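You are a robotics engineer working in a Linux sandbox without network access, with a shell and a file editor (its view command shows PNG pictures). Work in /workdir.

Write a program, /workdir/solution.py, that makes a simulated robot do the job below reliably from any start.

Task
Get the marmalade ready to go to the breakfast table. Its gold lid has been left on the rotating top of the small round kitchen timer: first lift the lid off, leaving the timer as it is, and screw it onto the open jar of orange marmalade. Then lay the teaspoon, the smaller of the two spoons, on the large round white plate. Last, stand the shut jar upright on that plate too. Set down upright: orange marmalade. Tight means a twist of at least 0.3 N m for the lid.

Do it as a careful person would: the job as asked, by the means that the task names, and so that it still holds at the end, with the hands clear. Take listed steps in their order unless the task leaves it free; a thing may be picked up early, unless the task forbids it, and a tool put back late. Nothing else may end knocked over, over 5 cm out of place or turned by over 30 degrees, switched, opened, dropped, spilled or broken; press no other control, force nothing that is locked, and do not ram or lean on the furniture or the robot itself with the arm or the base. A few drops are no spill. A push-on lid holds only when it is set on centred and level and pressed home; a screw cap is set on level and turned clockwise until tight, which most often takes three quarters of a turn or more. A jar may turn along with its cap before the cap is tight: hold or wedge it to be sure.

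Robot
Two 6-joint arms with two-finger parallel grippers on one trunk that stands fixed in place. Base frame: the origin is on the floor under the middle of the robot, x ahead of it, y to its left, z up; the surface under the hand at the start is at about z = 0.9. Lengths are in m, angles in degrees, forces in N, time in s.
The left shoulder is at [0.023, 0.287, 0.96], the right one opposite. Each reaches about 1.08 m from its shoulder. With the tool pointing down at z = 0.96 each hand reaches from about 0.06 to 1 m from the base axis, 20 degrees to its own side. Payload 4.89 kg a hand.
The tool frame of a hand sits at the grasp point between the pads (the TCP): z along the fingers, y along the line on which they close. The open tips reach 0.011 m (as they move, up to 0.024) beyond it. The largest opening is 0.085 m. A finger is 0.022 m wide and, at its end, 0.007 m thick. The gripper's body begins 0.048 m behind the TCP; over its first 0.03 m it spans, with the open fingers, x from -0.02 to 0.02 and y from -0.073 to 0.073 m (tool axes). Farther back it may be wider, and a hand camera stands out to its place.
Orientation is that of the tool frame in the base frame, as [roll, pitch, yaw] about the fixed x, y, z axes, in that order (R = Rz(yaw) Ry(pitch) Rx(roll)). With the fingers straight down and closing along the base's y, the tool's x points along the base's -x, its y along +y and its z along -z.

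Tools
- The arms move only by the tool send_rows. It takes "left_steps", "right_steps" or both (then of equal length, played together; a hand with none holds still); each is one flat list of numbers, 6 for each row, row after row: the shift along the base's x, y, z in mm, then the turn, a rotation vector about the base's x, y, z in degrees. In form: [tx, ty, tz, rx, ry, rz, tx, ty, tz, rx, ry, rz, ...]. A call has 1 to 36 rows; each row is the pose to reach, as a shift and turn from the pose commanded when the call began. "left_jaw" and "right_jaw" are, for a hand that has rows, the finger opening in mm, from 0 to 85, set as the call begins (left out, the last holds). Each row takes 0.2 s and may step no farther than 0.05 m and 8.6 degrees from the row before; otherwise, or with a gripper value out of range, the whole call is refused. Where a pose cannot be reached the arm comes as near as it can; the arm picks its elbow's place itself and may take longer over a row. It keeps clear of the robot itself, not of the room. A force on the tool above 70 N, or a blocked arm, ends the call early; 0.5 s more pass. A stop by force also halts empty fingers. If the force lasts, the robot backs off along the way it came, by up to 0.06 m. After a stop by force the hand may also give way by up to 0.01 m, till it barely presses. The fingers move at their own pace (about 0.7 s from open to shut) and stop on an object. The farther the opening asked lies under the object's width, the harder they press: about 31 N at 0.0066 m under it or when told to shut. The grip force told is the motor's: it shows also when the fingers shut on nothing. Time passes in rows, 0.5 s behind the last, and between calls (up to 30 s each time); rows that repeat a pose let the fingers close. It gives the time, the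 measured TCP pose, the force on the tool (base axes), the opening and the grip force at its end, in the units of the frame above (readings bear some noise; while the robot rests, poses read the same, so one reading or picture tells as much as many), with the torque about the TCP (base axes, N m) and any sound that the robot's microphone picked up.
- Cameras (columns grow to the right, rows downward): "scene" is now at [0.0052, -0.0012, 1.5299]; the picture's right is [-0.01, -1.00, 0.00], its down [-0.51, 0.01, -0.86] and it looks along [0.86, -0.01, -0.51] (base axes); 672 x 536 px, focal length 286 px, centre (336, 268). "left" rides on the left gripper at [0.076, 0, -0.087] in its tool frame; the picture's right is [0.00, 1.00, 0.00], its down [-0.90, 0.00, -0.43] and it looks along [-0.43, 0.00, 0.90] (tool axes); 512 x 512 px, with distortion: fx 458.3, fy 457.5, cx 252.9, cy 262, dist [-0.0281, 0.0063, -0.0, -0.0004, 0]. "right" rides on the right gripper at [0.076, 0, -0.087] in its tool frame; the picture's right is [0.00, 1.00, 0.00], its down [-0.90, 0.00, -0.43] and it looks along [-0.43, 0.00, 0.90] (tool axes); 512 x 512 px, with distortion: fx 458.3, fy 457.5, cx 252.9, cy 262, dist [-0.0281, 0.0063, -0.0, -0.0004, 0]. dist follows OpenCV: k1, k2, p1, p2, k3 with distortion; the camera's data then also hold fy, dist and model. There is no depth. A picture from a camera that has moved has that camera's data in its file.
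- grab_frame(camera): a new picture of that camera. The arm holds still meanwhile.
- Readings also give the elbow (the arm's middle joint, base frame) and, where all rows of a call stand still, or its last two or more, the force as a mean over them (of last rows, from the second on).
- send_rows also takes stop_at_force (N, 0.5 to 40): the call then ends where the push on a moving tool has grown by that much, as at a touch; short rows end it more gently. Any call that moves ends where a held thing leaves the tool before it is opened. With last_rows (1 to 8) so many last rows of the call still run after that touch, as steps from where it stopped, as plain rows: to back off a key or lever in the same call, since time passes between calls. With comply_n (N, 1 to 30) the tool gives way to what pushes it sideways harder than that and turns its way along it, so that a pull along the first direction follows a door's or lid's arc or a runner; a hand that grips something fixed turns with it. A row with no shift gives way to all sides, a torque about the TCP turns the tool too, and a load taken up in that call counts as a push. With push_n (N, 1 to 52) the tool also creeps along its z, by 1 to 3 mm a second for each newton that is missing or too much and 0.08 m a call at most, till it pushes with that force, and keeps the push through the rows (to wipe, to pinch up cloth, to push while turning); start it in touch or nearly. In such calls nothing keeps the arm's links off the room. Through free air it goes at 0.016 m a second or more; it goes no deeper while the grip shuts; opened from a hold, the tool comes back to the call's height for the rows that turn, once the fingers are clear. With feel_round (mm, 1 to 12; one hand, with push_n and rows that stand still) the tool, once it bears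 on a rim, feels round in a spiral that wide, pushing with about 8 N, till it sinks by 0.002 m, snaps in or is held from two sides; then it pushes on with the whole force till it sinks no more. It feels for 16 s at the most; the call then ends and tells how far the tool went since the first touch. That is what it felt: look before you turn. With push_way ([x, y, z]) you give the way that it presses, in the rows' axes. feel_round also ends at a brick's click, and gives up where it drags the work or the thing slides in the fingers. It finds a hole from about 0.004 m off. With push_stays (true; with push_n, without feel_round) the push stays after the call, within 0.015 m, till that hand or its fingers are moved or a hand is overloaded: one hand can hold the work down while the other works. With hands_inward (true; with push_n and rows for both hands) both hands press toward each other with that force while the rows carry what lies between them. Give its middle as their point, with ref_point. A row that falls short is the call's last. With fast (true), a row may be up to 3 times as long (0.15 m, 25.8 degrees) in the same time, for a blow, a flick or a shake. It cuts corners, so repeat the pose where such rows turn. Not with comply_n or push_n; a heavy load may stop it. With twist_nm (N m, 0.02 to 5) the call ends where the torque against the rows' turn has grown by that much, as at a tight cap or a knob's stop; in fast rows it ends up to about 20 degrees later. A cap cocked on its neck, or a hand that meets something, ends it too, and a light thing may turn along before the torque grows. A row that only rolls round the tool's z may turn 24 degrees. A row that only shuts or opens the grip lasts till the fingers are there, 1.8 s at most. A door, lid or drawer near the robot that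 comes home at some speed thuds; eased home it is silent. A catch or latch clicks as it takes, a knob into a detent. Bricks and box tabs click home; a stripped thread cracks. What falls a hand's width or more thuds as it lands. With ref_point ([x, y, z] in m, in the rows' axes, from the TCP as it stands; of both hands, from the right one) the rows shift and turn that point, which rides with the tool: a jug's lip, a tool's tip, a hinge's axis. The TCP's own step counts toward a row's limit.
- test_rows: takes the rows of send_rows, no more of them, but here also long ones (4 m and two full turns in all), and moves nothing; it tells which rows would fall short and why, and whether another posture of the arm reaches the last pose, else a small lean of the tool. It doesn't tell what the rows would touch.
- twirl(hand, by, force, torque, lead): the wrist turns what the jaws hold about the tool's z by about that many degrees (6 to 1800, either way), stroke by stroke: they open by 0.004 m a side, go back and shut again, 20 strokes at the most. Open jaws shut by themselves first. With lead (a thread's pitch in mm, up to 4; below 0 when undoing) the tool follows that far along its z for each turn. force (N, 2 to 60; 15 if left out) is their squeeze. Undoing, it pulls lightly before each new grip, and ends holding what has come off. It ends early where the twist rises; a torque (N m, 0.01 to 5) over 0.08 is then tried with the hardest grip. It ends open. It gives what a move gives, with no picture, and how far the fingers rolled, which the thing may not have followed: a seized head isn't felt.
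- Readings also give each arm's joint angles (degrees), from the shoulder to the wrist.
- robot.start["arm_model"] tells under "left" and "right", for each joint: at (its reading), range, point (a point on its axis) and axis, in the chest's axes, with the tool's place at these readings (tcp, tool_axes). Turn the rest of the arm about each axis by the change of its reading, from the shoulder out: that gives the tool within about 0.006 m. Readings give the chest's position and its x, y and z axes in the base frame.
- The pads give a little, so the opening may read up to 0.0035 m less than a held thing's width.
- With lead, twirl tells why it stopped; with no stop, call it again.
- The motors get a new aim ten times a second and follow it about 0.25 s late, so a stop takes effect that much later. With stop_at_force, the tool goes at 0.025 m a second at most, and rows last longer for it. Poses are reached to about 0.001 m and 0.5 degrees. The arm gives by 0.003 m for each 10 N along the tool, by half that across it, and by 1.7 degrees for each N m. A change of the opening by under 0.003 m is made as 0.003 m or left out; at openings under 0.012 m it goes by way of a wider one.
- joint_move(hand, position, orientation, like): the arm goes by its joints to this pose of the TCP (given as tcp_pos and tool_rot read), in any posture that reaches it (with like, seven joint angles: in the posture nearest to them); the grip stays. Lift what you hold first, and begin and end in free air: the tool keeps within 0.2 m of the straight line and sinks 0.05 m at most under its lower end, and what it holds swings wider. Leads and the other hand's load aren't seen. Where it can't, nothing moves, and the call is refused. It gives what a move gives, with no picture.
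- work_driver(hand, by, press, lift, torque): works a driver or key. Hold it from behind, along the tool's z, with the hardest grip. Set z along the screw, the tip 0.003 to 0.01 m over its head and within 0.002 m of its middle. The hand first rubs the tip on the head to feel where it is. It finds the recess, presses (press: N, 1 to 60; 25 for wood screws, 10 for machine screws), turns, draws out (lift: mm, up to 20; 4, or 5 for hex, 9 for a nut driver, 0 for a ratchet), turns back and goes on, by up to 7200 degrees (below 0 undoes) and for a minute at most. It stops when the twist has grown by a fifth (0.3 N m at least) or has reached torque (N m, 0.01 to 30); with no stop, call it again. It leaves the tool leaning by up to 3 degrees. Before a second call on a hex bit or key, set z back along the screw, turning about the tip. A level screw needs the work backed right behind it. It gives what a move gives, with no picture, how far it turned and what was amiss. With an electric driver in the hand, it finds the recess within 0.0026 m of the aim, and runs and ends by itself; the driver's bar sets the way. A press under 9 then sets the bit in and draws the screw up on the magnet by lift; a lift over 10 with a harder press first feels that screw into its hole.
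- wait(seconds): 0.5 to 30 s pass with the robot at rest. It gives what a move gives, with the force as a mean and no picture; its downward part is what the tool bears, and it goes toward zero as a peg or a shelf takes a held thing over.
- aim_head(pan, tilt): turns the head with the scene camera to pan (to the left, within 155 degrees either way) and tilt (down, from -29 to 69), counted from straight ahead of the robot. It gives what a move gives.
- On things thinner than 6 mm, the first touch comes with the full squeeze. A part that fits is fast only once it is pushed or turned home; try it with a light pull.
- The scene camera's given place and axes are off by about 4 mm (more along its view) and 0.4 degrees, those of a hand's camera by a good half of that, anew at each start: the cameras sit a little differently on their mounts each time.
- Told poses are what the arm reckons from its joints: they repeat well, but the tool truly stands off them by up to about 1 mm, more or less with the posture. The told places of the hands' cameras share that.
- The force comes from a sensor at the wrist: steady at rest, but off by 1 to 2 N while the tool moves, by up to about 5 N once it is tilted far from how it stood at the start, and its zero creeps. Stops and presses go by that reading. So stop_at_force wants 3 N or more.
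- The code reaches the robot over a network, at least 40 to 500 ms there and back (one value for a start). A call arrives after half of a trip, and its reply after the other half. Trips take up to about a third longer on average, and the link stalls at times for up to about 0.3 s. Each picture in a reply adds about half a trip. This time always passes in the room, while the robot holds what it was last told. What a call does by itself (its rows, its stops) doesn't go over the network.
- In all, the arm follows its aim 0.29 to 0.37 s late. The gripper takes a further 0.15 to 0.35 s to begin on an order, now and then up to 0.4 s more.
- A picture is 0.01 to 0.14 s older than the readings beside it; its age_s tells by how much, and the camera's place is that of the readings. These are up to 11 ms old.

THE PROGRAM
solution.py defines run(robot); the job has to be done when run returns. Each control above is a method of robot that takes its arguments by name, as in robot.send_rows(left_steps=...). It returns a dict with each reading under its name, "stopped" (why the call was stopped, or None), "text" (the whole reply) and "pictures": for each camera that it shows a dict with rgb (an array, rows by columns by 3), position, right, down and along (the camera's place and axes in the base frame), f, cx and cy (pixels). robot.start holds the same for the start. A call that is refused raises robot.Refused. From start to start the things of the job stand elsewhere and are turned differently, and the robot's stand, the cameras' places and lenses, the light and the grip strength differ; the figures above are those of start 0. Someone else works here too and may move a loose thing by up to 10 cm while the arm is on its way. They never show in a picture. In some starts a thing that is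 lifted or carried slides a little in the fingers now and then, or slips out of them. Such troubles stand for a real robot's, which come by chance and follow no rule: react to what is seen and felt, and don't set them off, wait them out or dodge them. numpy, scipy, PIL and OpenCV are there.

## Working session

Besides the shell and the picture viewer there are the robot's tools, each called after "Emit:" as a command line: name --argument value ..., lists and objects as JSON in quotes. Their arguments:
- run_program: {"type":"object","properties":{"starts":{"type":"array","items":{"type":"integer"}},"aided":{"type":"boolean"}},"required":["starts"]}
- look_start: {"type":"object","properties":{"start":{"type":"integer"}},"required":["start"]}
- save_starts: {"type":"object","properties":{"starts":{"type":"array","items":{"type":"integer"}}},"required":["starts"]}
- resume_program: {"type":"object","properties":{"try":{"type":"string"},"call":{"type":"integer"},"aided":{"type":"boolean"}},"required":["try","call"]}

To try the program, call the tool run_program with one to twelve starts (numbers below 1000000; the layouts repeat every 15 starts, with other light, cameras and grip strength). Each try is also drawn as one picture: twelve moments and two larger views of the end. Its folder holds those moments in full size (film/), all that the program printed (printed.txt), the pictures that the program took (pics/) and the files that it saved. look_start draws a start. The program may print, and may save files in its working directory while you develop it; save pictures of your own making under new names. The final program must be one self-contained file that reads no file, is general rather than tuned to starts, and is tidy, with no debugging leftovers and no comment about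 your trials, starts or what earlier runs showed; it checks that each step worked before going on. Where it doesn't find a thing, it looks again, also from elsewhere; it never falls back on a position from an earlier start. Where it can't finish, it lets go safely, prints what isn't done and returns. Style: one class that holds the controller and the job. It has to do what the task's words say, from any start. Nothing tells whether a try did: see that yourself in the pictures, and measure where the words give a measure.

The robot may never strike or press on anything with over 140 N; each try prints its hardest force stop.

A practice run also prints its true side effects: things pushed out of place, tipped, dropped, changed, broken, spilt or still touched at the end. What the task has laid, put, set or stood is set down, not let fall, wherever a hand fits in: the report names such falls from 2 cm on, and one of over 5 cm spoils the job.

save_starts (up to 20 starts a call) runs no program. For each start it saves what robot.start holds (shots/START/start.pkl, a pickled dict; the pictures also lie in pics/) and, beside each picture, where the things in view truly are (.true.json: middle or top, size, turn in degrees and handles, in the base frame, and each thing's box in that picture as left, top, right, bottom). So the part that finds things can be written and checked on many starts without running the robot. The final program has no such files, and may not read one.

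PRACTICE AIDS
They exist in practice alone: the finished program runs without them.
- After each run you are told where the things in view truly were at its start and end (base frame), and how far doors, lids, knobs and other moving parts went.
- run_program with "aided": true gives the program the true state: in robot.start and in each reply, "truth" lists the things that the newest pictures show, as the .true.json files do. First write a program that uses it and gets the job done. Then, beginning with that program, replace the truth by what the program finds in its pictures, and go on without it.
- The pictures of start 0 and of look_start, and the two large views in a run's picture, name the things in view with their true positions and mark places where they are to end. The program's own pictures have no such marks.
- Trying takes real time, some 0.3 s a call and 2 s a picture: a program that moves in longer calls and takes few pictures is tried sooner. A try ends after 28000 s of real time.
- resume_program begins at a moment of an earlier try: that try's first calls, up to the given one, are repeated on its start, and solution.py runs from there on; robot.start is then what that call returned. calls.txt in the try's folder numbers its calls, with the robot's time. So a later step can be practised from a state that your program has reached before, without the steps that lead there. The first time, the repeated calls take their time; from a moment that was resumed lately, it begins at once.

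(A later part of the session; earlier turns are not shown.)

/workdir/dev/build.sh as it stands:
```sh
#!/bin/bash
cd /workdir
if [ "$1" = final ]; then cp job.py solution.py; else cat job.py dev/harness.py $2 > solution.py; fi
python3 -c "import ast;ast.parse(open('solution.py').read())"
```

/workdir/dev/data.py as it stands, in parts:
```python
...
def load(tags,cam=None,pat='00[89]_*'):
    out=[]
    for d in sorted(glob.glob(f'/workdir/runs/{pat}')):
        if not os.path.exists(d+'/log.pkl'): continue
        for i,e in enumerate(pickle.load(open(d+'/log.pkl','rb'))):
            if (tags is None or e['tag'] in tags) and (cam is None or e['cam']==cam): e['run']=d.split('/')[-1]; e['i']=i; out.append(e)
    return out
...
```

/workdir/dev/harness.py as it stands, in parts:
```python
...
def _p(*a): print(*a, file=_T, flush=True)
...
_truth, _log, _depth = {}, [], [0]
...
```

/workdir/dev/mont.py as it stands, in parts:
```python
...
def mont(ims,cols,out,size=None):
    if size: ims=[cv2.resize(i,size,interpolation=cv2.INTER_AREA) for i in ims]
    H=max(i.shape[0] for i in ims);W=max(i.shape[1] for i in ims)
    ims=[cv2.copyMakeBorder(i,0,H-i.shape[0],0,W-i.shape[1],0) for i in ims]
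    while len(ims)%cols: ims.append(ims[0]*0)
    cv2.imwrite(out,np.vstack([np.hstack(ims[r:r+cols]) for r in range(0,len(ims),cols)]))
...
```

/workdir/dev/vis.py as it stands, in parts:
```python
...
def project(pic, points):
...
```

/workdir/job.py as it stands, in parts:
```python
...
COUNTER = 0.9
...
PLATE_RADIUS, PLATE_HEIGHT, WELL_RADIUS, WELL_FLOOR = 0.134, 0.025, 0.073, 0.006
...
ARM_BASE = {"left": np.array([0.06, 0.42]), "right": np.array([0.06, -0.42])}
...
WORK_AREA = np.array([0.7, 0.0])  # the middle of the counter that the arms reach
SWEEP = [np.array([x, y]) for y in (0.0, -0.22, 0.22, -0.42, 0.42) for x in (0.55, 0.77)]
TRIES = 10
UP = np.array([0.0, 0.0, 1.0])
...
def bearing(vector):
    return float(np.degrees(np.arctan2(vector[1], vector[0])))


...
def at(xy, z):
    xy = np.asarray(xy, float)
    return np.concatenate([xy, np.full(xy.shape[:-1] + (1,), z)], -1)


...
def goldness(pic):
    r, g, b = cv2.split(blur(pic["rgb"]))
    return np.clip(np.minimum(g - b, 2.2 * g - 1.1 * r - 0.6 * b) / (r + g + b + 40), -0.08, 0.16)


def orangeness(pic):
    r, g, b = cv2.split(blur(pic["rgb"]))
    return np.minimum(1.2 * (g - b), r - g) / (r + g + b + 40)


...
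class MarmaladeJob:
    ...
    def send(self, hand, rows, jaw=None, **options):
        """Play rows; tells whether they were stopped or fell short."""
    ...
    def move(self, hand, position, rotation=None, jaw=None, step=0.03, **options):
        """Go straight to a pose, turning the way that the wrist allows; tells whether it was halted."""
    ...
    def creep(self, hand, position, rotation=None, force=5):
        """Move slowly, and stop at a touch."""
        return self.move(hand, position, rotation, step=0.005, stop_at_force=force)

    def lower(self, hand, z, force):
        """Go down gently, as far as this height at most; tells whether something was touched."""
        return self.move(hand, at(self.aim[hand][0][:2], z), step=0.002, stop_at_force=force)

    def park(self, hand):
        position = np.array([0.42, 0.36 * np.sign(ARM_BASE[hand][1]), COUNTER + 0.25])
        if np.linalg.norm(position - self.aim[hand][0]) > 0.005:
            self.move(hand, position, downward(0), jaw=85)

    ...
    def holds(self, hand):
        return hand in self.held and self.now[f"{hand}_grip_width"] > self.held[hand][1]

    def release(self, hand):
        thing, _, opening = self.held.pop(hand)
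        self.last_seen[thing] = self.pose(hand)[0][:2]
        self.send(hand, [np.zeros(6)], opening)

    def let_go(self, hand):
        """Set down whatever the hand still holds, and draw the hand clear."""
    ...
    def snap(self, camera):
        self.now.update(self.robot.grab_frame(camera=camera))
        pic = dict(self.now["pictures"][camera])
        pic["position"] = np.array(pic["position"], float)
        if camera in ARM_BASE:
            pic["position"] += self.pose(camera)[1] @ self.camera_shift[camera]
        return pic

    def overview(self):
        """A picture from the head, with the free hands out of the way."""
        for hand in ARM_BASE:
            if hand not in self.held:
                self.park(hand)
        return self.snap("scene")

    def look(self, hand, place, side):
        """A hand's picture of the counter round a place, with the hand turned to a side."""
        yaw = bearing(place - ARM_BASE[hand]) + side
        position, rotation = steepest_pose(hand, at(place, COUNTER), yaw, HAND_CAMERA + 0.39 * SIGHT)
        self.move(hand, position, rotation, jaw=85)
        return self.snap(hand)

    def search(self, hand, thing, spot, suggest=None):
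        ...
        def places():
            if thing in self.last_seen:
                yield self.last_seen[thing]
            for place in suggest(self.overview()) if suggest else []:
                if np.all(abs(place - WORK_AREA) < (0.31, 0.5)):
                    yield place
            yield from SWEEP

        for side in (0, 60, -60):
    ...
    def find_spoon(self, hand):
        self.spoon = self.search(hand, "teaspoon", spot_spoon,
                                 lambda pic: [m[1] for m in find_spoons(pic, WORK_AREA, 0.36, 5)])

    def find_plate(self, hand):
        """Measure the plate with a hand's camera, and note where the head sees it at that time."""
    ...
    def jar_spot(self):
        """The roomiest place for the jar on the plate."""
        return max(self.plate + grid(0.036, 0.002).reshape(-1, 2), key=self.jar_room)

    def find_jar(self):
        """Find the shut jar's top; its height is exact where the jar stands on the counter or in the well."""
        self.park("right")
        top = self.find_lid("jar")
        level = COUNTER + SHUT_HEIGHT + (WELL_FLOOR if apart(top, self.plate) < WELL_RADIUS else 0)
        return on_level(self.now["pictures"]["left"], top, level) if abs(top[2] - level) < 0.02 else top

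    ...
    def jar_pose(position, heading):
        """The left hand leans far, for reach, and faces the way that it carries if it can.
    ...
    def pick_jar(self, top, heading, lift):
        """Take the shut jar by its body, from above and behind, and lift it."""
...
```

```bash
cd /workdir; python3 - <<'E'
s=open('job.py').read()
s=s.replace('''SWEEP = [np.array([x, y]) for y in (0.0, -0.22, 0.22, -0.42, 0.42) for x in (0.55, 0.77)]
''','''SWEEP = [np.array([x, y]) for y in (0.0, -0.2, 0.2, -0.4, 0.4) for x in (0.55, 0.77)]
CROSSING = 0.22  # how far a hand may look into the other hand's half
''')
s=s.replace('''np.array([0.42, 0.36 * np.sign(ARM_BASE[hand][1]), COUNTER + 0.25])''','''at(ARM_BASE[hand] + (0.36, 0), COUNTER + 0.25)''')
s=s.replace('''        yaw = bearing(place - ARM_BASE[hand]) + side
''','''        own = np.sign(ARM_BASE[hand][1])
        place = np.array([place[0], own * max(own * place[1], -CROSSING)])
        yaw = bearing(place - ARM_BASE[hand]) + side
''')
s=s.replace('''            yield from SWEEP
''','''            yield from (place for place in SWEEP if np.sign(ARM_BASE[hand][1]) * place[1] > -CROSSING)
''')
open('job.py','w').write(s)
E
ls dev; cat dev/x5.py 2>/dev/null | head -40; tail -30 runs/015_start47/trace.txt; tail -12 runs/015_start47/calls.txt
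```

```text
aided.py
base.py
brief.sh
build.sh
data.py
e1.py
e2.py
e3.py
e4.py
e5.py
e6.py
e_all.py
e_gap.py
e_over.py
e_pl.py
e_prof.py
e_sp3.py
harness.py
job_v2.py
job_v3.py
mont.py
sp.py
sum.sh
t1.py
t10.py
t2.py
t3.py
t4.py
t5.py
t6.py
t7.py
t8.py
t9.py
vis.py
x1.py
x2.py
0.29 0.31 0.40 0.59 0.75 0.75 0.72 #124 pic36 spot_lid -> [0.5771, -0.0291, 1.0045]
#124 pic36 find_jar -> [0.5764, -0.0285, 1.0065]
#124 pic36 jar_spot -> [0.8612, 0.034]
0.68 #126 pic37 still_there -> True
    #128 t288.7 left {'left_jaw': 65} tcp [0.5736, -0.0291, 0.9703] w 0.0717 F [0.2, -1.4, 0.2] Mz 0.09  
      truth orange marmalade jar [0.577, -0.028, 0.985] yaw -76.0 tilt 0
      truth lid [0.577, -0.028, 1.033] yaw 159.0 tilt 0
#129 pic37 pick_jar -> True
      truth orange marmalade jar [0.752, 0.011, 0.984] yaw -76.0 tilt 0
      truth lid [0.752, 0.011, 1.032] yaw 159.0 tilt 0
      truth orange marmalade jar [0.864, 0.035, 0.985] yaw -76.0 tilt 0
      truth lid [0.864, 0.035, 1.033] yaw 159.0 tilt 0
0.61 0.61 0.19 0.15 #132 pic38 spot_plate -> [0.8575, 0.0158]
#132 pic38 plate_moved -> False
      truth orange marmalade jar [0.864, 0.035, 0.958] yaw -76.0 tilt 0
      truth lid [0.865, 0.035, 1.006] yaw 159.0 tilt 0
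    #133 t310.2 left {'stop_at_force': 7} tcp [0.8618, 0.0345, 0.9764] w 0.0717 F [0.3, -0.7, -2.7] Mz 0.06 STOP stopped in row 18 (left hand): TOUCH 
0.52 0.52 0.25 0.16 #134 pic39 spot_plate -> [0.8534, 0.0134]
#134 pic39 plate_moved -> False
    #135 t312.3 left {'left_jaw': 85} tcp [0.8619, 0.0345, 0.9765] w 0.0851 F [0.4, -1.0, 0.1] Mz 0.05  
#135 pic39 jar_step -> False
0.05 0.65 0.22 0.15 #139 pic40 spot_plate -> [0.8575, 0.0158]
0.41 0.41 0.04 0.06 #141 pic41 spot_plate -> [0.8492, 0.01]
0.64 0.64 0.15 0.16 #142 pic42 spot_plate -> [0.8575, 0.0158]
#142 pic42 plate_moved -> False
#144 pic43 find_spoons -> ((1.3384,[0.8243, -0.021],142.0000))
#144 pic43 spot_spoon -> [0.8243, -0.021, 142.0]
0.28 0.28 0.32 0.39 0.76 0.76 0.76 #146 pic44 spot_lid -> [0.8658, 0.0353, 1.0103]
#146 pic44 find_jar -> [0.8644, 0.036, 1.0125]
#146 pic44 jar_step -> True
136 314.8 s send_rows
137 316.3 s send_rows
138 321.2 s send_rows
139 321.5 s grab_frame
140 326.2 s send_rows
141 326.5 s grab_frame
142 326.9 s grab_frame
143 328.8 s send_rows
144 329.1 s grab_frame
145 331.9 s send_rows
146 332.2 s grab_frame
147 337.0 s send_rows
```

```bash
cd /workdir; python3 - <<'E'
s=open('job.py').read()
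s=s.replace('''at(ARM_BASE[hand] + (0.36, 0), COUNTER + 0.25)''','''np.array([0.42, 0.48 * np.sign(ARM_BASE[hand][1]), COUNTER + 0.25])''')
open('job.py','w').write(s)
E
cat dev/x2.py; sed -n 100,122p runs/015_start47/calls.txt | tr '\n' ';'
cat > dev/x3.py <<'E'
R_DROP = RDROP
def _main(robot):
    job = MarmaladeJob(robot)
    job.timer = np.array([.709, .227])
    job.find_plate("left"); job.find_spoon("left")
    top = job.find_jar()
    spot = job.jar_spot()
    heading = bearing(spot - top[:2])
    for _ in range(3):
        if job.pick_jar(top, heading, PLATE_HEIGHT + 0.009): break
        job.let_go("left"); top = job.find_jar()
    h = job.aim["left"][0][2]
    ts = np.linspace(0, 1, 400)
    pts = top[:2] + ts[:, None] * (spot - top[:2])
    p = pts[np.argmin(abs(np.linalg.norm(pts - job.plate, axis=1) - R_DROP))]
    job.creep("left", *job.jar_pose(at(p, h), heading), force=6)
    job.send("left", [np.zeros(6)] * 4, 76)
    job.send("left", [np.zeros(6)] * 4, 65)
    job.snap("left")
    _p('DROP', R_DROP, _truth['orange marmalade jar'], _truth['lid'])
    job.held["left"] = ("jar", 1, 85)
    job.let_go("left"); job.park("left")
    job.overview()
    c = np.array(_truth['orange marmalade jar']['centre'])
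    for side in (0, 60, -60):
        job.look("left", c[:2], side)
    _p('END', _truth['orange marmalade jar'], _truth['lid'])
E
sed 's/RDROP/0.15/' dev/x3.py > /tmp/x.py; dev/build.sh dev /tmp/x.py
```

```text
def _main(robot):
    j = MarmaladeJob(robot); j.now.update(robot.aim_head(pan=0, tilt=42)); j.overview()
    j.look('left', np.array([0.72, 0.36])); 
    for n in ('spoon', 'fork'):
        if n not in _truth: continue
        c = np.array(_truth[n]['centre'][:2])
        for d in ((0, 0), (0.03, -0.04), (-0.04, -0.07)):
            j.look('left', c + d)
        yaw = wrap(_truth[n]['yaw'])
        j.move('left', *steepest_pose('left', at(c, SPOON_LEVEL), yaw, [0, 0, CLEAR - SPOON_LEVEL])); j.snap('left')
100 220.7 s send_rows;101 228.8 s send_rows;102 235.3 s send_rows;103 235.6 s grab_frame;104 240.2 s send_rows;105 240.4 s grab_frame;106 242.3 s send_rows;107 244.8 s send_rows;108 246.1 s send_rows;109 251.2 s send_rows;110 251.4 s grab_frame;111 256.3 s send_rows;112 256.6 s grab_frame;113 257.0 s grab_frame;114 258.9 s send_rows;115 259.1 s grab_frame;116 264.6 s send_rows;117 264.9 s grab_frame;118 269.5 s send_rows;119 269.8 s grab_frame;120 270.2 s grab_frame;121 272.1 s send_rows;122 272.3 s grab_frame;
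```

Emit:
resume_program --try "015_start47" --call 115 --aided true

```text
start 47: the program ran to its end; ended at 347 s after 33 calls; force stops 0; side effects: jam tipped; picture: runs/016_start47/film.png
truly, at the start (base frame, m): orange marmalade jar middle [0.576, -0.028, 0.951], turned -76.0 degrees; teaspoon middle [0.632, -0.275, 0.907], turned -179.0 degrees; dinner plate middle [0.85, 0.01, 0.912], turned -90.0 degrees; kitchen timer middle [0.709, 0.227, 0.917], turned 62.0 degrees; lid middle [0.709, 0.227, 0.964], turned 62.0 degrees; dial middle [0.709, 0.227, 0.948], turned to 0.0 degrees (shut 0.0, open 355.0); tumbler middle [0.7, -0.52, 0.946], turned -90.0 degrees; mug middle [0.84, -0.32, 0.947], turned -125.0 degrees
truly, at the end (base frame, m): orange marmalade jar middle [0.612, -0.02, 0.936], turned -86.0 degrees; teaspoon middle [0.825, -0.023, 0.913], turned 143.0 degrees; dinner plate middle [0.85, 0.01, 0.912], turned -90.0 degrees; kitchen timer middle [0.709, 0.227, 0.917], turned 62.0 degrees; lid middle [0.564, -0.023, 0.936], turned 94.0 degrees; dial middle [0.709, 0.227, 0.948], turned to 0.0 degrees (shut 0.0, open 355.0); tumbler middle [0.7, -0.52, 0.946], turned -90.0 degrees
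truly, parts that move: dial turns from 0 (shut) to 355 (open) degrees: 0 at the start, 0 to 0 on the way, 0 at the end; cutlery drawer slides from 0 (shut) to 400 (open) mm: 0 at the start, 0 to 0 on the way, 0 at the end; utensil drawer slides from 0 (shut) to 400 (open) mm: 0 at the start, 0 to 0 on the way, 0 at the end; kettle lid turns from 0 (shut) to 82 (open) degrees: -0 at the start, -0 to -0 on the way, -0 at the end; kettle switch turns from 0 (shut) to 14 (open) degrees: 0 at the start, 0 to 0 on the way, 0 at the end; food cupboard door turns from 0 (shut) to 100 (open) degrees: 0 at the start, 0 to 0 on the way, 0 at the end
```

View /workdir/runs/016_start47/film.png

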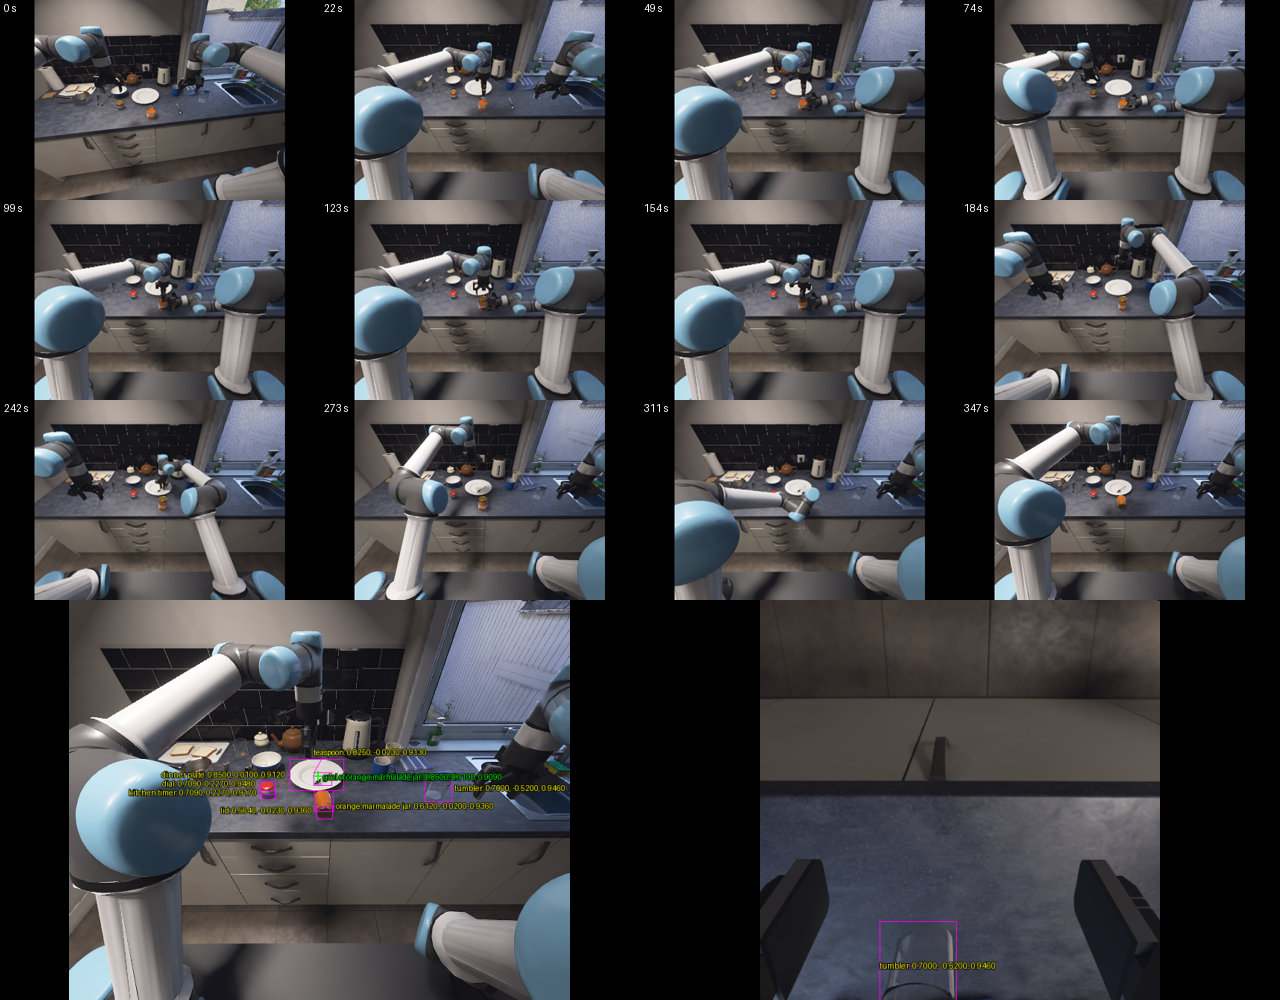

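```bash
cd /workdir; tail -22 runs/016_start47/trace.txt | cut -c1-400; cat dev/mont.py
```

```text
0.70 0.70 0.16 0.16 #6 pic2 spot_plate -> [0.8584, 0.0158]
#6 pic2 plate_moved -> False
#8 pic3 find_spoons -> ((0.9967,[0.384, 0.0156],264.0000),(0.9341,[0.8415, -0.0153],140.0000),(0.6257,[0.7804, 0.1112],216.0000))
#10 pic4 find_spoons -> ((1.3532,[0.8251, -0.0236],142.0000))
#10 pic4 spot_spoon -> [0.8251, -0.0236, 142.0]
0.29 0.31 0.41 0.45 0.75 0.75 0.70 #14 pic6 spot_lid -> [0.578, -0.0321, 1.0033]
#14 pic6 find_jar -> [0.5771, -0.0311, 1.0065]
#14 pic6 jar_spot -> [0.8688, 0.0275]
0.67 #16 pic7 still_there -> True
      truth orange marmalade jar [0.577, -0.031, 0.951] yaw -77.0 tilt 0
      truth lid [0.577, -0.031, 1.0] yaw 158.0 tilt 0
    #18 t310.7 left {'left_jaw': 65} tcp [0.5738, -0.0317, 0.9737] w 0.0717 F [0.5, -1.1, 3.1] Mz 0.06  
      truth orange marmalade jar [0.577, -0.031, 0.984] yaw -77.0 tilt 0
      truth lid [0.577, -0.031, 1.033] yaw 158.0 tilt 0
#19 pic7 pick_jar -> True
      truth orange marmalade jar [0.705, -0.005, 0.985] yaw -77.0 tilt 0
      truth lid [0.705, -0.005, 1.033] yaw 158.0 tilt 0
      truth orange marmalade jar [0.612, -0.02, 0.936] yaw -86.0 tilt 90
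      truth lid [0.564, -0.023, 0.936] yaw 94.0 tilt 90
DROP 0.15 {'name': 'orange marmalade jar', 'centre': [0.612, -0.02, 0.936], 'size': [0.072, 0.072, 0.103], 'yaw': -86.0, 'tilt': 90, 'foot_top_z': [0.897, 0.975]} {'name': 'lid', 'centre': [0.564, -0.023, 0.936], 'size': [0.061, 0.061, 0.014], 'yaw': 94.0, 'tilt': 90, 'foot_top_z': [0.893, 0.979]}
    #24 t326.0 left {'left_jaw': 85} tcp [0.7013, -0.0059, 1.0069] w 0.0851 F [-0.1, -1.1, -0.4] Mz 0.03  
END {'name': 'orange marmalade jar', 'centre': [0.612, -0.02, 0.936], 'size': [0.072, 0.072, 0.103], 'yaw': -86.0, 'tilt': 90, 'foot_top_z': [0.897, 0.975]} {'name': 'lid', 'centre': [0.564, -0.023, 0.936], 'size': [0.061, 0.061, 0.014], 'yaw': 94.0, 'tilt': 90, 'foot_top_z': [0.893, 0.979]}
import sys,pickle,cv2,numpy as np
def mont(ims,cols,out,size=None):
    if size: ims=[cv2.resize(i,size,interpolation=cv2.INTER_AREA) for i in ims]
    H=max(i.shape[0] for i in ims);W=max(i.shape[1] for i in ims)
    ims=[cv2.copyMakeBorder(i,0,H-i.shape[0],0,W-i.shape[1],0) for i in ims]
    while len(ims)%cols: ims.append(ims[0]*0)
    cv2.imwrite(out,np.vstack([np.hstack(ims[r:r+cols]) for r in range(0,len(ims),cols)]))
if __name__=='__main__':
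    L=pickle.load(open(sys.argv[1]+'/log.pkl','rb'))
    pat=sys.argv[2].split(',') if len(sys.argv)>2 else ['']
    ims=[]
    for i,e in enumerate(L):
        if any(p in e['cam']+':'+e['tag'] for p in pat):
            im=e['pic']['rgb'][:,:,::-1].copy(); cv2.putText(im,f"{i} {e['tag']}",(5,20),0,0.7,(0,255,0),2); ims.append(im)
    sz=int(sys.argv[4]) if len(sys.argv)>4 else 400
    mont(ims,int(sys.argv[3]) if len(sys.argv)>3 else 4,'/tmp/m.png',(sz,sz))
```

```bash
cd /workdir; for d in runs/01[345]_*; do n=$(grep -c "jar_step ->" $d/trace.txt); if [ $n -gt 2 ]; then echo "== $d $n"; awk '/jar_spot/{f=1} f' $d/trace.txt | grep -E "truth orange|^    #|pick_jar|jar_step" | cut -c1-200 | head -14; fi; done
```

```text
== runs/013_start5 3
    #146 t300.1 left {'left_jaw': 65} tcp [0.4843, 0.0135, 0.9725] w 0.0716 F [1.6, 0.1, -1.0] Mz 0.02  
      truth orange marmalade jar [0.489, 0.018, 0.953] yaw -119.0 tilt 3
    #147 t302.7 left {} tcp [0.4847, 0.0132, 1.0067] w 0.066 F [0.7, 2.3, -0.6] Mz -0.06 STOP stopped in row 9 (left hand): the held thing left the tool 
#147 pic40 pick_jar -> False
#147 pic40 jar_step -> False
      truth orange marmalade jar [0.488, 0.021, 0.951] yaw -119.0 tilt 0
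    #148 t303.8 left {'left_jaw': 85} tcp [0.4845, 0.0132, 1.0068] w 0.0848 F [0.5, 0.8, -1.5] Mz -0.06  
    #161 t331.9 left {'left_jaw': 65} tcp [0.4852, 0.0207, 0.9729] w 0.0708 F [0.9, 0.8, -0.9] Mz -0.06  
      truth orange marmalade jar [0.488, 0.02, 0.984] yaw -117.0 tilt 0
#162 pic45 pick_jar -> True
      truth orange marmalade jar [0.664, -0.007, 0.984] yaw -117.0 tilt 0
      truth orange marmalade jar [0.771, -0.023, 0.984] yaw -117.0 tilt 0
      truth orange marmalade jar [0.771, -0.023, 0.958] yaw -117.0 tilt 0
    #166 t352.2 left {'stop_at_force': 7} tcp [0.7681, -0.0219, 0.98] w 0.07 F [0.1, 1.1, -4.4] Mz -0.08 STOP stopped in row 18 (left hand): TOUCH 
== runs/014_start23 3
    #124 t315.2 left {'left_jaw': 65} tcp [0.5823, 0.0278, 0.9703] w 0.0707 F [1.1, -0.3, 1.8] Mz 0.08  
      truth orange marmalade jar [0.586, 0.029, 0.985] yaw -119.0 tilt 0
#125 pic34 pick_jar -> True
      truth orange marmalade jar [0.623, 0.038, 0.952] yaw -120.0 tilt 0
    #126 t321.1 left {'stop_at_force': 6} tcp [0.6197, 0.0348, 1.0051] w 0.0651 F [1.3, 0.0, 1.5] Mz 0.03 STOP stopped in row 10 (left hand): TOUCH 
#126 pic34 jar_step -> False
    #127 t323.0 left {'left_jaw': 85} tcp [0.6196, 0.0347, 1.0042] w 0.0853 F [0.9, -0.8, 2.1] Mz 0.09  
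    #140 t356.5 left {'left_jaw': 65} tcp [0.62, 0.038, 0.9715] w 0.0707 F [0.9, -1.0, 1.8] Mz 0.11  
      truth orange marmalade jar [0.624, 0.038, 0.985] yaw -120.0 tilt 0
#141 pic39 pick_jar -> True
      truth orange marmalade jar [0.799, 0.068, 0.985] yaw -120.0 tilt 0
      truth orange marmalade jar [0.872, 0.08, 0.985] yaw -120.0 tilt 0
      truth orange marmalade jar [0.872, 0.08, 0.958] yaw -120.0 tilt 0
    #145 t377.7 left {'stop_at_force': 7} tcp [0.8686, 0.0794, 0.9777] w 0.0707 F [0.9, -1.2, -0.5] Mz 0.1 STOP stopped in row 18 (left hand): TOUCH 
== runs/015_start74 3
    #126 t286.7 left {'left_jaw': 65} tcp [0.5697, 0.028, 0.9698] w 0.0707 F [-0.3, 0.0, 0.9] Mz 0.02  
      truth orange marmalade jar [0.574, 0.029, 0.985] yaw 113.0 tilt 0
#127 pic37 pick_jar -> True
      truth orange marmalade jar [0.605, 0.035, 0.952] yaw 107.0 tilt 1
    #128 t291.9 left {'stop_at_force': 6} tcp [0.6012, 0.0303, 1.0055] w 0.0661 F [-0.1, 0.9, 0.8] Mz 0.05 STOP stopped in row 8 (left hand): TOUCH 
#128 pic37 jar_step -> False
    #129 t293.6 left {'left_jaw': 85} tcp [0.6009, 0.0299, 1.004] w 0.0851 F [0.4, -0.2, 0.6] Mz 0.01  
    #143 t323.4 left {'left_jaw': 65} tcp [0.6005, 0.0341, 0.9711] w 0.0692 F [0.9, -0.8, 0.2] Mz 0.1  
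      truth orange marmalade jar [0.606, 0.035, 0.985] yaw 107.0 tilt 0
#144 pic43 pick_jar -> True
      truth orange marmalade jar [0.785, 0.041, 0.984] yaw 107.0 tilt 0
      truth orange marmalade jar [0.894, 0.045, 0.985] yaw 107.0 tilt 0
      truth orange marmalade jar [0.894, 0.044, 0.958] yaw 107.0 tilt 0
    #148 t344.7 left {'stop_at_force': 7} tcp [0.8897, 0.0438, 0.9775] w 0.0692 F [1.0, 0.1, -2.5] Mz -0.02 STOP stopped in row 18 (left hand): TOUCH 
```

```bash
cd /workdir; d=runs/015_start45;  awk '/jar_spot/{f=1} f' $d/trace.txt | grep -E "truth |^    #|pick_jar|jar_step" | cut -c1-200 | head -14; for d in runs/01[345]_*; do echo -n "$d: "; awk '/jar_spot/{f=1} f' $d/trace.txt | grep -E "^    #.*stop_at_force': 7|left_jaw': 65" | head -2 | sed -E 's/.*tcp \[[^,]*,[^,]*, ([0-9.]*)\] w ([0-9.]*).*/\1 \2/' | tr '\n' ' '; echo; done; grep -n "slip\|slid" runs/015_start45/printed.txt
```

```text
    #167 t409.5 left {'left_jaw': 65} tcp [0.597, -0.0135, 0.9694] w 0.0705 F [-0.3, -0.5, 1.2] Mz 0.1  
      truth orange marmalade jar [0.6, -0.013, 0.985] yaw 6.0 tilt 0
      truth lid [0.6, -0.013, 1.033] yaw 27.0 tilt 0
#168 pic51 pick_jar -> True
      truth orange marmalade jar [0.794, -0.018, 0.964] yaw 2.0 tilt 24
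      truth teaspoon [0.822, -0.073, 0.913] yaw -48.0 tilt 2
      truth lid [0.814, -0.017, 1.008] yaw 25.0 tilt 24
    #169 t420.6 left {'stop_at_force': 6} tcp [0.7739, -0.0186, 1.0035] w 0.0647 F [-0.2, -0.1, 0.8] Mz 0.06 STOP stopped in row 36 (left hand): the held thing left the tool 
#169 pic51 jar_step -> False
    #170 t422.3 left {'left_jaw': 85} tcp [0.7738, -0.0187, 1.0034] w 0.0847 F [-0.4, 0.0, 0.6] Mz 0.05  
    #229 t575.0 left {'left_jaw': 85} tcp [0.4786, -0.3258, 1.1649] w 0.0853 F [23.6, 15.9, 3.5] Mz 0.39  ['left hand out of reach, approached as far as the arm can: row 21 (row 21: the arm would meet
    #231 t578.4 left {'left_jaw': 85} tcp [0.5362, -0.3321, 1.1696] w 0.0847 F [-0.7, 2.8, 2.5] Mz -0.28 STOP stopped in row 6 (left hand): the force on the tool passed its limit at 98 N (the readings
runs/013_start1: 0.9695 0.0709 0.9758 0.0709 
runs/013_start13: 0.9692 0.0716 0.9783 0.0712 
runs/013_start14: 0.9702 0.0707 0.9763 0.0707 
runs/013_start2: 0.9698 0.0714 0.9761 0.0714 
runs/013_start3: 0.9703 0.0707 0.9783 0.07 
runs/013_start5: 0.9725 0.0716 0.9729 0.0708 
runs/013_start6: 0.9701 0.0695 0.976 0.0695 
runs/013_start9: 0.9707 0.0716 0.9769 0.0716 
runs/014_start15: 0.969 0.0707 0.9751 0.0707 
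runs/014_start19: 0.9699 0.0693 0.9766 0.0693 
runs/014_start22: 0.97 0.0717 0.9758 0.0717 
runs/014_start23: 0.9703 0.0707 0.9715 0.0707 
runs/014_start25: 0.9698 0.0697 0.9762 0.0697 
runs/014_start26: 0.9699 0.0705 0.9761 0.0705 
runs/014_start27: 0.9707 0.0696 0.9768 0.0696 
runs/014_start31: 0.9706 0.0713 0.9767 0.0713 
runs/014_start33: 0.9698 0.0707 0.976 0.0707 
runs/014_start36: 0.9695 0.0696 0.9758 0.0696 
runs/014_start39: 0.9699 0.0716 0.9761 0.0716 
runs/014_start44: 0.9701 0.0708 0.9762 0.0708 
runs/015_start45: 0.9694 0.0705 
runs/015_start47: 0.9703 0.0717 0.9764 0.0717 
runs/015_start50: 0.9728 0.0711 0.979 0.0711 
runs/015_start53: 0.9702 0.0711 0.9762 0.0711 
runs/015_start57: 0.9704 0.0701 0.9764 0.0701 
runs/015_start58: 0.9707 0.0716 0.9766 0.0716 
runs/015_start61: 0.9706 0.0709 0.9766 0.0709 
runs/015_start63: 0.9698 0.0708 0.9763 0.0708 
runs/015_start66: 0.9696 0.0695 0.9816 0.0692 
runs/015_start70: 0.97 0.0696 0.9761 0.0696 
runs/015_start71: 0.9703 0.0695 0.9765 0.0695 
runs/015_start74: 0.9698 0.0707 0.9711 0.0692 
```

```bash
cd /workdir; sed 's/RDROP/0.125/' dev/x3.py > /tmp/x.py; dev/build.sh dev /tmp/x.py; cat > dev/e_j.py <<'E'
import sys; sys.path.insert(0,'/workdir'); sys.path.insert(0,'/workdir/dev')
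from job import *; from data import *
import pickle
ims=[]
for d in sys.argv[1:]:
    L=pickle.load(open(d+'/log.pkl','rb'))
    for e in L[-3:]:
        pic=e['pic']; c=project(pic,e['truth']['orange marmalade jar']['centre']).astype(int)
        cr=lambda im: cv2.getRectSubPix(im,(200,200),(float(c[0]),float(c[1])))
        g=goldness(pic); o=orangeness(pic)
        ims+= [cr(pic['rgb'][:,:,::-1].copy()), cr(cv2.cvtColor(np.uint8(np.clip((g+.08)/.24*255,0,255)),8)), cr(cv2.cvtColor(np.uint8(np.clip((o+.08)/.32*255,0,255)),8))]
mont(ims,9,'/tmp/m.png',(200,200))
E
```

```text
(no output)
```

Emit:
resume_program --try "015_start47" --call 115 --aided true

```text
start 47: the program ran to its end; ended at 401 s after 55 calls; force stops 0; side effects: none; picture: runs/017_start47/film.png
truly, at the start (base frame, m): orange marmalade jar middle [0.576, -0.028, 0.951], turned -76.0 degrees; teaspoon middle [0.632, -0.275, 0.907], turned -179.0 degrees; dinner plate middle [0.85, 0.01, 0.912], turned -90.0 degrees; kitchen timer middle [0.709, 0.227, 0.917], turned 62.0 degrees; lid middle [0.709, 0.227, 0.964], turned 62.0 degrees; dial middle [0.709, 0.227, 0.948], turned to 0.0 degrees (shut 0.0, open 355.0); tumbler middle [0.7, -0.52, 0.946], turned -90.0 degrees; mug middle [0.84, -0.32, 0.947], turned -125.0 degrees
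truly, at the end (base frame, m): orange marmalade jar middle [0.582, -0.026, 0.951], turned -86.0 degrees; teaspoon middle [0.825, -0.023, 0.913], turned 143.0 degrees; dinner plate middle [0.85, 0.01, 0.912], turned -90.0 degrees; kitchen timer middle [0.709, 0.227, 0.917], turned 62.0 degrees; lid middle [0.582, -0.026, 1.0], turned 149.0 degrees; dial middle [0.709, 0.227, 0.948], turned to 0.0 degrees (shut 0.0, open 355.0); tumbler middle [0.7, -0.52, 0.946], turned -90.0 degrees
truly, parts that move: dial turns from 0 (shut) to 355 (open) degrees: 0 at the start, 0 to 0 on the way, 0 at the end; kettle lid turns from 0 (shut) to 82 (open) degrees: -0 at the start, -0 to -0 on the way, -0 at the end; kettle switch turns from 0 (shut) to 14 (open) degrees: 0 at the start, 0 to 0 on the way, 0 at the end; cutlery drawer slides from 0 (shut) to 400 (open) mm: 0 at the start, 0 to 0 on the way, 0 at the end
```

```bash
cd /workdir; sed 's/RDROP/0.095/' dev/x3.py > /tmp/x.py; dev/build.sh dev /tmp/x.py
```

```text
(no output)
```

Emit:
resume_program --try "015_start47" --call 115 --aided true

```text
start 47: the program ran to its end; ended at 373 s after 43 calls; force stops 0; side effects: none; picture: runs/018_start47/film.png
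truly, at the start (base frame, m): orange marmalade jar middle [0.576, -0.028, 0.951], turned -76.0 degrees; teaspoon middle [0.632, -0.275, 0.907], turned -179.0 degrees; dinner plate middle [0.85, 0.01, 0.912], turned -90.0 degrees; kitchen timer middle [0.709, 0.227, 0.917], turned 62.0 degrees; lid middle [0.709, 0.227, 0.964], turned 62.0 degrees; dial middle [0.709, 0.227, 0.948], turned to 0.0 degrees (shut 0.0, open 355.0); tumbler middle [0.7, -0.52, 0.946], turned -90.0 degrees; mug middle [0.84, -0.32, 0.947], turned -125.0 degrees
truly, at the end (base frame, m): orange marmalade jar middle [0.767, 0.006, 0.97], turned -78.0 degrees; teaspoon middle [0.824, -0.023, 0.918], turned 143.0 degrees; dinner plate middle [0.85, 0.01, 0.912], turned -90.0 degrees; kitchen timer middle [0.709, 0.227, 0.917], turned 62.0 degrees; lid middle [0.775, 0.007, 1.018], turned 157.0 degrees; dial middle [0.709, 0.227, 0.948], turned to 0.0 degrees (shut 0.0, open 355.0); tumbler middle [0.7, -0.52, 0.946], turned -90.0 degrees; cereal bowl middle [0.915, 0.265, 0.934], turned -90.0 degrees; teapot lid middle [1.131, 0.146, 1.029], turned -78.0 degrees; spoon middle [0.855, 0.385, 0.909], turned -16.0 degrees
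truly, parts that move: dial turns from 0 (shut) to 355 (open) degrees: 0 at the start, 0 to 0 on the way, 0 at the end; kettle lid turns from 0 (shut) to 82 (open) degrees: -0 at the start, -0 to -0 on the way, -0 at the end; kettle switch turns from 0 (shut) to 14 (open) degrees: 0 at the start, 0 to 0 on the way, 0 at the end; cutlery drawer slides from 0 (shut) to 400 (open) mm: 0 at the start, 0 to 0 on the way, 0 at the end
```

```bash
cd /workdir; for d in runs/017_start47 runs/018_start47; do echo == $d; grep -E "truth (orange|teasp)|^    #|pick_jar|DROP" $d/trace.txt | cut -c1-190; done
```

```text
== runs/017_start47
      truth orange marmalade jar [0.577, -0.03, 0.952] yaw -77.0 tilt 0
    #18 t310.7 left {'left_jaw': 65} tcp [0.5741, -0.0312, 0.9731] w 0.0717 F [0.5, -0.4, 2.7] Mz 0.06  
      truth orange marmalade jar [0.581, -0.026, 0.953] yaw -79.0 tilt 4
    #19 t313.2 left {} tcp [0.5745, -0.031, 1.0071] w 0.0621 F [-0.3, 0.2, 0.8] Mz 0.09 STOP stopped in row 9 (left hand): the held thing left the tool 
#19 pic7 pick_jar -> False
      truth orange marmalade jar [0.579, -0.022, 0.951] yaw -79.0 tilt 0
    #20 t314.5 left {'left_jaw': 85} tcp [0.5745, -0.0314, 1.0073] w 0.0851 F [0.5, -1.3, -0.5] Mz 0.07  
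      truth orange marmalade jar [0.58, -0.024, 0.951] yaw -80.0 tilt 0
    #27 t333.2 left {'left_jaw': 65} tcp [0.5767, -0.0252, 0.9729] w 0.0717 F [0.1, -1.5, 0.4] Mz 0.09  
    #28 t335.6 left {} tcp [0.5767, -0.0253, 1.0068] w 0.0614 F [-0.2, -1.0, 0.3] Mz 0.06 STOP stopped in row 9 (left hand): the held thing left the tool 
#28 pic9 pick_jar -> False
    #29 t336.9 left {'left_jaw': 85} tcp [0.5767, -0.0255, 1.0064] w 0.0851 F [0.1, -1.0, 0.0] Mz 0.03  
    #36 t355.4 left {'left_jaw': 65} tcp [0.5789, -0.027, 0.9731] w 0.071 F [0.3, -0.6, 2.6] Mz 0.08  
    #37 t357.9 left {} tcp [0.5794, -0.0272, 1.0043] w 0.0656 F [-0.2, -1.3, -0.2] Mz 0.05 STOP stopped in row 8 (left hand): the held thing left the tool 
#37 pic11 pick_jar -> False
    #38 t359.4 left {'left_jaw': 85} tcp [0.5794, -0.0271, 1.0039] w 0.0851 F [-0.1, -1.0, -0.4] Mz 0.02  
DROP 0.125 {'name': 'orange marmalade jar', 'centre': [0.582, -0.026, 0.951], 'size': [0.072, 0.072, 0.103], 'yaw': -86.0, 'tilt': 0, 'foot_top_z': [0.9, 1.003]} {'name': 'lid', 'centre': [0
    #47 t382.0 left {'left_jaw': 85} tcp [0.7256, 0.0026, 1.1829] w 0.0851 F [-0.2, -1.1, -0.2] Mz 0.04  
== runs/018_start47
      truth orange marmalade jar [0.577, -0.03, 0.951] yaw -77.0 tilt 0
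    #18 t310.6 left {'left_jaw': 65} tcp [0.5739, -0.0313, 0.9727] w 0.0717 F [-0.1, -1.3, 0.2] Mz 0.07  
    #19 t312.6 left {} tcp [0.5739, -0.0317, 1.0035] w 0.0614 F [-0.1, -1.5, -0.6] Mz 0.08 STOP stopped in row 7 (left hand): the held thing left the tool 
#19 pic7 pick_jar -> False
    #20 t313.9 left {'left_jaw': 85} tcp [0.5739, -0.0317, 1.0034] w 0.0851 F [0.2, -1.7, -0.9] Mz 0.09  
      truth orange marmalade jar [0.579, -0.034, 0.951] yaw -79.0 tilt 0
    #27 t332.5 left {'left_jaw': 65} tcp [0.5761, -0.0346, 0.9731] w 0.0717 F [0.2, -1.0, 2.8] Mz 0.08  
      truth orange marmalade jar [0.579, -0.033, 0.985] yaw -79.0 tilt 0
#28 pic9 pick_jar -> True
      truth orange marmalade jar [0.754, 0.004, 0.984] yaw -79.0 tilt 0
      truth orange marmalade jar [0.758, 0.004, 0.984] yaw -79.0 tilt 0
      truth orange marmalade jar [0.767, 0.005, 0.97] yaw -78.0 tilt 9
      truth teaspoon [0.824, -0.023, 0.917] yaw 143.0 tilt 5
DROP 0.095 {'name': 'orange marmalade jar', 'centre': [0.767, 0.006, 0.97], 'size': [0.072, 0.072, 0.103], 'yaw': -78.0, 'tilt': 9, 'foot_top_z': [0.913, 1.028]} {'name': 'lid', 'centre': [0
    #34 t350.9 left {'left_jaw': 85} tcp [0.7556, 0.0035, 1.0062] w 0.0851 F [-0.1, -1.5, -0.2] Mz 0.07  
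```

```bash
cd /workdir; cat > dev/x4.py <<'E'
def _main(robot):
    job = MarmaladeJob(robot)
    job.timer = np.array([.709, .227])
    job.last_seen["jar"] = np.array([.576, -.028])
    top = job.find_jar()
    for k, dz in enumerate([0, -0.003, 0.004] * 4):
        c = np.array(_truth['orange marmalade jar']['centre'])
        top = at(c[:2], 1.0065 + dz)
        grip, rotation = job.jar_pose(top - 0.034 * UP, 12)
        grip = grip - 0.005 * at(rotation[:2, 2], 0)
        job.move("left", grip + 0.06 * UP, rotation, jaw=85)
        s = job.creep("left", grip, force=4)
        f0 = job.now['left_contact_force']
        job.grip("left", "jar", 0.067, 0.076, jaw=65)
        a = (job.now['left_grip_width'], job.now['left_grasp_force'], job.now['left_tcp_pos'][2], job.now['left_contact_force'][2], job.now['left_moment'])
        st = job.move("left", job.aim["left"][0] + 0.034 * UP, step=0.005)
        _p('TEST', dz, s, f0, a, 'slip' if st else 'ok', job.now['left_grip_width'], job.now['left_grasp_force'], job.now['left_contact_force'], _truth['orange marmalade jar']['centre'])
        if job.holds("left"): job.lower("left", 0.95, 7)
        job.release("left")
        job.move("left", job.aim["left"][0] + 0.06 * UP)
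        job.snap("left")
E
dev/build.sh dev dev/x4.py; grep -c "spoon_step" runs/015_start47/trace.txt;  grep "STOP" runs/015_start47/trace.txt | cut -c1-170
```

```text
2
    #42 t96.7 left {'stop_at_force': 5} tcp [0.5766, -0.0275, 1.0295] w 0.0602 F [0.1, -0.2, 0.4] Mz 0.02 STOP stopped in row 8 (left hand): TOUCH 
    #43 t99.3 left {'push_n': 8, 'feel_round': 5} tcp [0.5763, -0.0285, 1.0219] w 0.0602 F [-0.5, -0.8, 1.2] Mz 0.01 STOP stopped in row 2 (left hand): it sank and bears 
    #96 t215.2 right {'stop_at_force': 4} tcp [0.6387, -0.2775, 0.924] w 0.0304 F [0.7, 0.4, 1.4] Mz 0.03 STOP stopped in row 9 (right hand): TOUCH 
    #104 t240.2 right {'stop_at_force': 3} tcp [0.8265, -0.0314, 0.9349] w 0.0067 F [0.2, -0.1, -0.5] Mz 0.03 STOP stopped in row 18 (right hand): TOUCH 
    #133 t310.2 left {'stop_at_force': 7} tcp [0.8618, 0.0345, 0.9764] w 0.0717 F [0.3, -0.7, -2.7] Mz 0.06 STOP stopped in row 18 (left hand): TOUCH 
```

Emit:
resume_program --try "015_start47" --call 115 --aided true

```text
start 47: the program crashed; ended at 269 s after 3 calls; force stops 0; side effects: none; picture: runs/019_start47/film.png
truly, at the start (base frame, m): orange marmalade jar middle [0.576, -0.028, 0.951], turned -76.0 degrees; teaspoon middle [0.632, -0.275, 0.907], turned -179.0 degrees; dinner plate middle [0.85, 0.01, 0.912], turned -90.0 degrees; kitchen timer middle [0.709, 0.227, 0.917], turned 62.0 degrees; lid middle [0.709, 0.227, 0.964], turned 62.0 degrees; dial middle [0.709, 0.227, 0.948], turned to 0.0 degrees (shut 0.0, open 355.0); tumbler middle [0.7, -0.52, 0.946], turned -90.0 degrees; mug middle [0.84, -0.32, 0.947], turned -125.0 degrees
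truly, at the end (base frame, m): orange marmalade jar middle [0.576, -0.028, 0.951], turned -76.0 degrees; teaspoon middle [0.825, -0.023, 0.913], turned 143.0 degrees; dinner plate middle [0.85, 0.01, 0.912], turned -90.0 degrees; kitchen timer middle [0.709, 0.227, 0.917], turned 62.0 degrees; lid middle [0.576, -0.028, 1.0], turned 159.0 degrees; tumbler middle [0.7, -0.52, 0.946], turned -90.0 degrees; dial middle [0.709, 0.227, 0.948], turned to 0.0 degrees (shut 0.0, open 355.0)
truly, parts that move: dial turns from 0 (shut) to 355 (open) degrees: 0 at the start, 0 to 0 on the way, 0 at the end; kettle lid turns from 0 (shut) to 82 (open) degrees: -0 at the start, -0 to -0 on the way, -0 at the end; kettle switch turns from 0 (shut) to 14 (open) degrees: 0 at the start, 0 to 0 on the way, 0 at the end
Traceback (most recent call last):
  File "solution.py", line 879, in run
    try: _main(_px[0])
         ~~~~~^^^^^^^^
  File "solution.py", line 885, in _main
    top = job.find_jar()
  File "solution.py", line 867, in inner
    v = f(*a, **k); _p(f'#{_px[0].n} pic{len(_log)-1} {name}', '->', _fmt(v)); return v
  File "solution.py", line 759, in find_jar
    level = COUNTER + SHUT_HEIGHT + (WELL_FLOOR if apart(top, self.plate) < WELL_RADIUS else 0)
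                                                   ~~~~~^^^^^^^^^^^^^^^^^
  File "solution.py", line 42, in apart
    return float(np.linalg.norm(a[:2] - b[:2]))
                                        ~^^^^
TypeError: 'NoneType' object is not subscriptable
```

```bash
cd /workdir; grep TEST runs/019_start47/trace.txt
```

```text
(no output)
```

```bash
cd /workdir; sed -i 's/    top = job.find_jar()/    job.plate = np.array([.85, .01]); top = job.find_jar()/' dev/x4.py; dev/build.sh dev dev/x4.py
```

```text
(no output)
```

Emit:
resume_program --try "015_start47" --call 115 --aided true

```text
start 47: the program ran to its end; ended at 499 s after 99 calls; force stops 0; side effects: none; picture: runs/020_start47/film.png
truly, at the start (base frame, m): orange marmalade jar middle [0.576, -0.028, 0.951], turned -76.0 degrees; teaspoon middle [0.632, -0.275, 0.907], turned -179.0 degrees; dinner plate middle [0.85, 0.01, 0.912], turned -90.0 degrees; kitchen timer middle [0.709, 0.227, 0.917], turned 62.0 degrees; lid middle [0.709, 0.227, 0.964], turned 62.0 degrees; dial middle [0.709, 0.227, 0.948], turned to 0.0 degrees (shut 0.0, open 355.0); tumbler middle [0.7, -0.52, 0.946], turned -90.0 degrees; mug middle [0.84, -0.32, 0.947], turned -125.0 degrees
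truly, at the end (base frame, m): orange marmalade jar middle [0.579, -0.026, 0.951], turned -72.0 degrees; teaspoon middle [0.825, -0.023, 0.913], turned 143.0 degrees; dinner plate middle [0.85, 0.01, 0.912], turned -90.0 degrees; kitchen timer middle [0.709, 0.227, 0.917], turned 62.0 degrees; lid middle [0.579, -0.026, 1.0], turned 163.0 degrees; dial middle [0.709, 0.227, 0.948], turned to 0.0 degrees (shut 0.0, open 355.0); tumbler middle [0.7, -0.52, 0.946], turned -90.0 degrees; cutlery drawer middle [0.709, 0.2, 0.754], slid to 0.0 (shut 0.0, open 0.4); mug middle [0.84, -0.32, 0.947], turned -125.0 degrees
truly, parts that move: dial turns from 0 (shut) to 355 (open) degrees: 0 at the start, 0 to 0 on the way, 0 at the end; kettle lid turns from 0 (shut) to 82 (open) degrees: -0 at the start, -0 to -0 on the way, -0 at the end; kettle switch turns from 0 (shut) to 14 (open) degrees: 0 at the start, 0 to 0 on the way, 0 at the end; cutlery drawer slides from 0 (shut) to 400 (open) mm: 0 at the start, 0 to 0 on the way, 0 at the end
```

```bash
cd /workdir; grep TEST runs/020_start47/trace.txt
```

```text
TEST 0 False [-0.4, -1.4, 0.0] (0.0717, 21.2, 0.9726, -0.4, [0.15, -0.08, 0.05]) ok 0.0717 20.6 [0.4, -1.0, -5.0] [0.576, -0.028, 0.985]
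TEST -0.003 False [0.1, -1.3, -0.1] (0.0717, 20.6, 0.9699, 0.2, [0.11, -0.08, 0.09]) ok 0.0717 20.7 [-0.2, -1.4, -4.9] [0.576, -0.028, 0.985]
TEST 0.004 False [0.2, -1.4, -0.1] (0.0717, 21.0, 0.9763, 0.0, [0.14, -0.06, 0.09]) ok 0.0717 20.8 [-0.2, -1.0, -5.3] [0.578, -0.027, 0.986]
TEST 0 False [0.0, -1.3, -0.2] (0.0717, 20.3, 0.9733, 0.2, [0.16, -0.05, 0.06]) ok 0.0717 20.6 [-0.3, -0.7, -5.3] [0.578, -0.028, 0.985]
TEST -0.003 False [-0.2, -1.2, -0.1] (0.0717, 20.8, 0.9698, -0.4, [0.13, -0.13, 0.05]) ok 0.0717 20.9 [-0.3, -1.1, -5.2] [0.578, -0.027, 0.985]
TEST 0.004 False [-0.1, -1.2, 0.1] (0.0717, 20.7, 0.9767, 0.0, [0.08, -0.1, 0.04]) ok 0.0717 20.4 [-0.2, -1.3, -5.3] [0.579, -0.027, 0.985]
TEST 0 False [0.1, -1.4, -0.1] (0.0717, 20.4, 0.9727, -0.3, [0.16, -0.15, 0.1]) ok 0.0717 20.9 [-0.1, -1.4, -5.2] [0.578, -0.026, 0.985]
TEST -0.003 False [-0.4, -1.4, -0.1] (0.0717, 20.7, 0.9699, 0.0, [0.15, -0.09, 0.08]) ok 0.0717 20.5 [-0.1, -0.8, -5.1] [0.579, -0.025, 0.985]
TEST 0.004 False [-0.3, -1.0, -0.2] (0.0717, 21.2, 0.9765, -0.1, [0.16, -0.07, 0.08]) ok 0.0717 20.6 [-0.1, -1.3, -5.0] [0.579, -0.025, 0.985]
TEST 0 False [0.2, -1.4, -0.1] (0.0717, 20.7, 0.9721, 0.2, [0.12, -0.04, 0.07]) ok 0.0717 20.4 [-0.1, -1.3, -5.3] [0.579, -0.026, 0.985]
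TEST -0.003 False [-0.4, -1.4, 0.4] (0.0717, 20.7, 0.9697, 0.1, [0.19, -0.08, 0.11]) ok 0.0717 20.8 [0.0, -1.3, -4.8] [0.58, -0.026, 0.985]
TEST 0.004 False [0.4, -0.7, 0.4] (0.0717, 20.2, 0.9767, 2.2, [0.02, -0.08, 0.03]) ok 0.071 20.2 [-0.1, -1.3, -4.9] [0.579, -0.026, 0.982]
```

```bash
cd /workdir; sed -i 's/enumerate(\[0, -0.003, 0.004\] \* 4)/enumerate([-0.003, 0.003, -0.003, 0.003, -0.005, 0.005] * 2)/; s/top = at(c\[:2\], 1.0065 + dz)/top = at(c[:2] + (0.001, dz), 1.0065)/' dev/x4.py; dev/build.sh dev dev/x4.py
```

```text
(no output)
```

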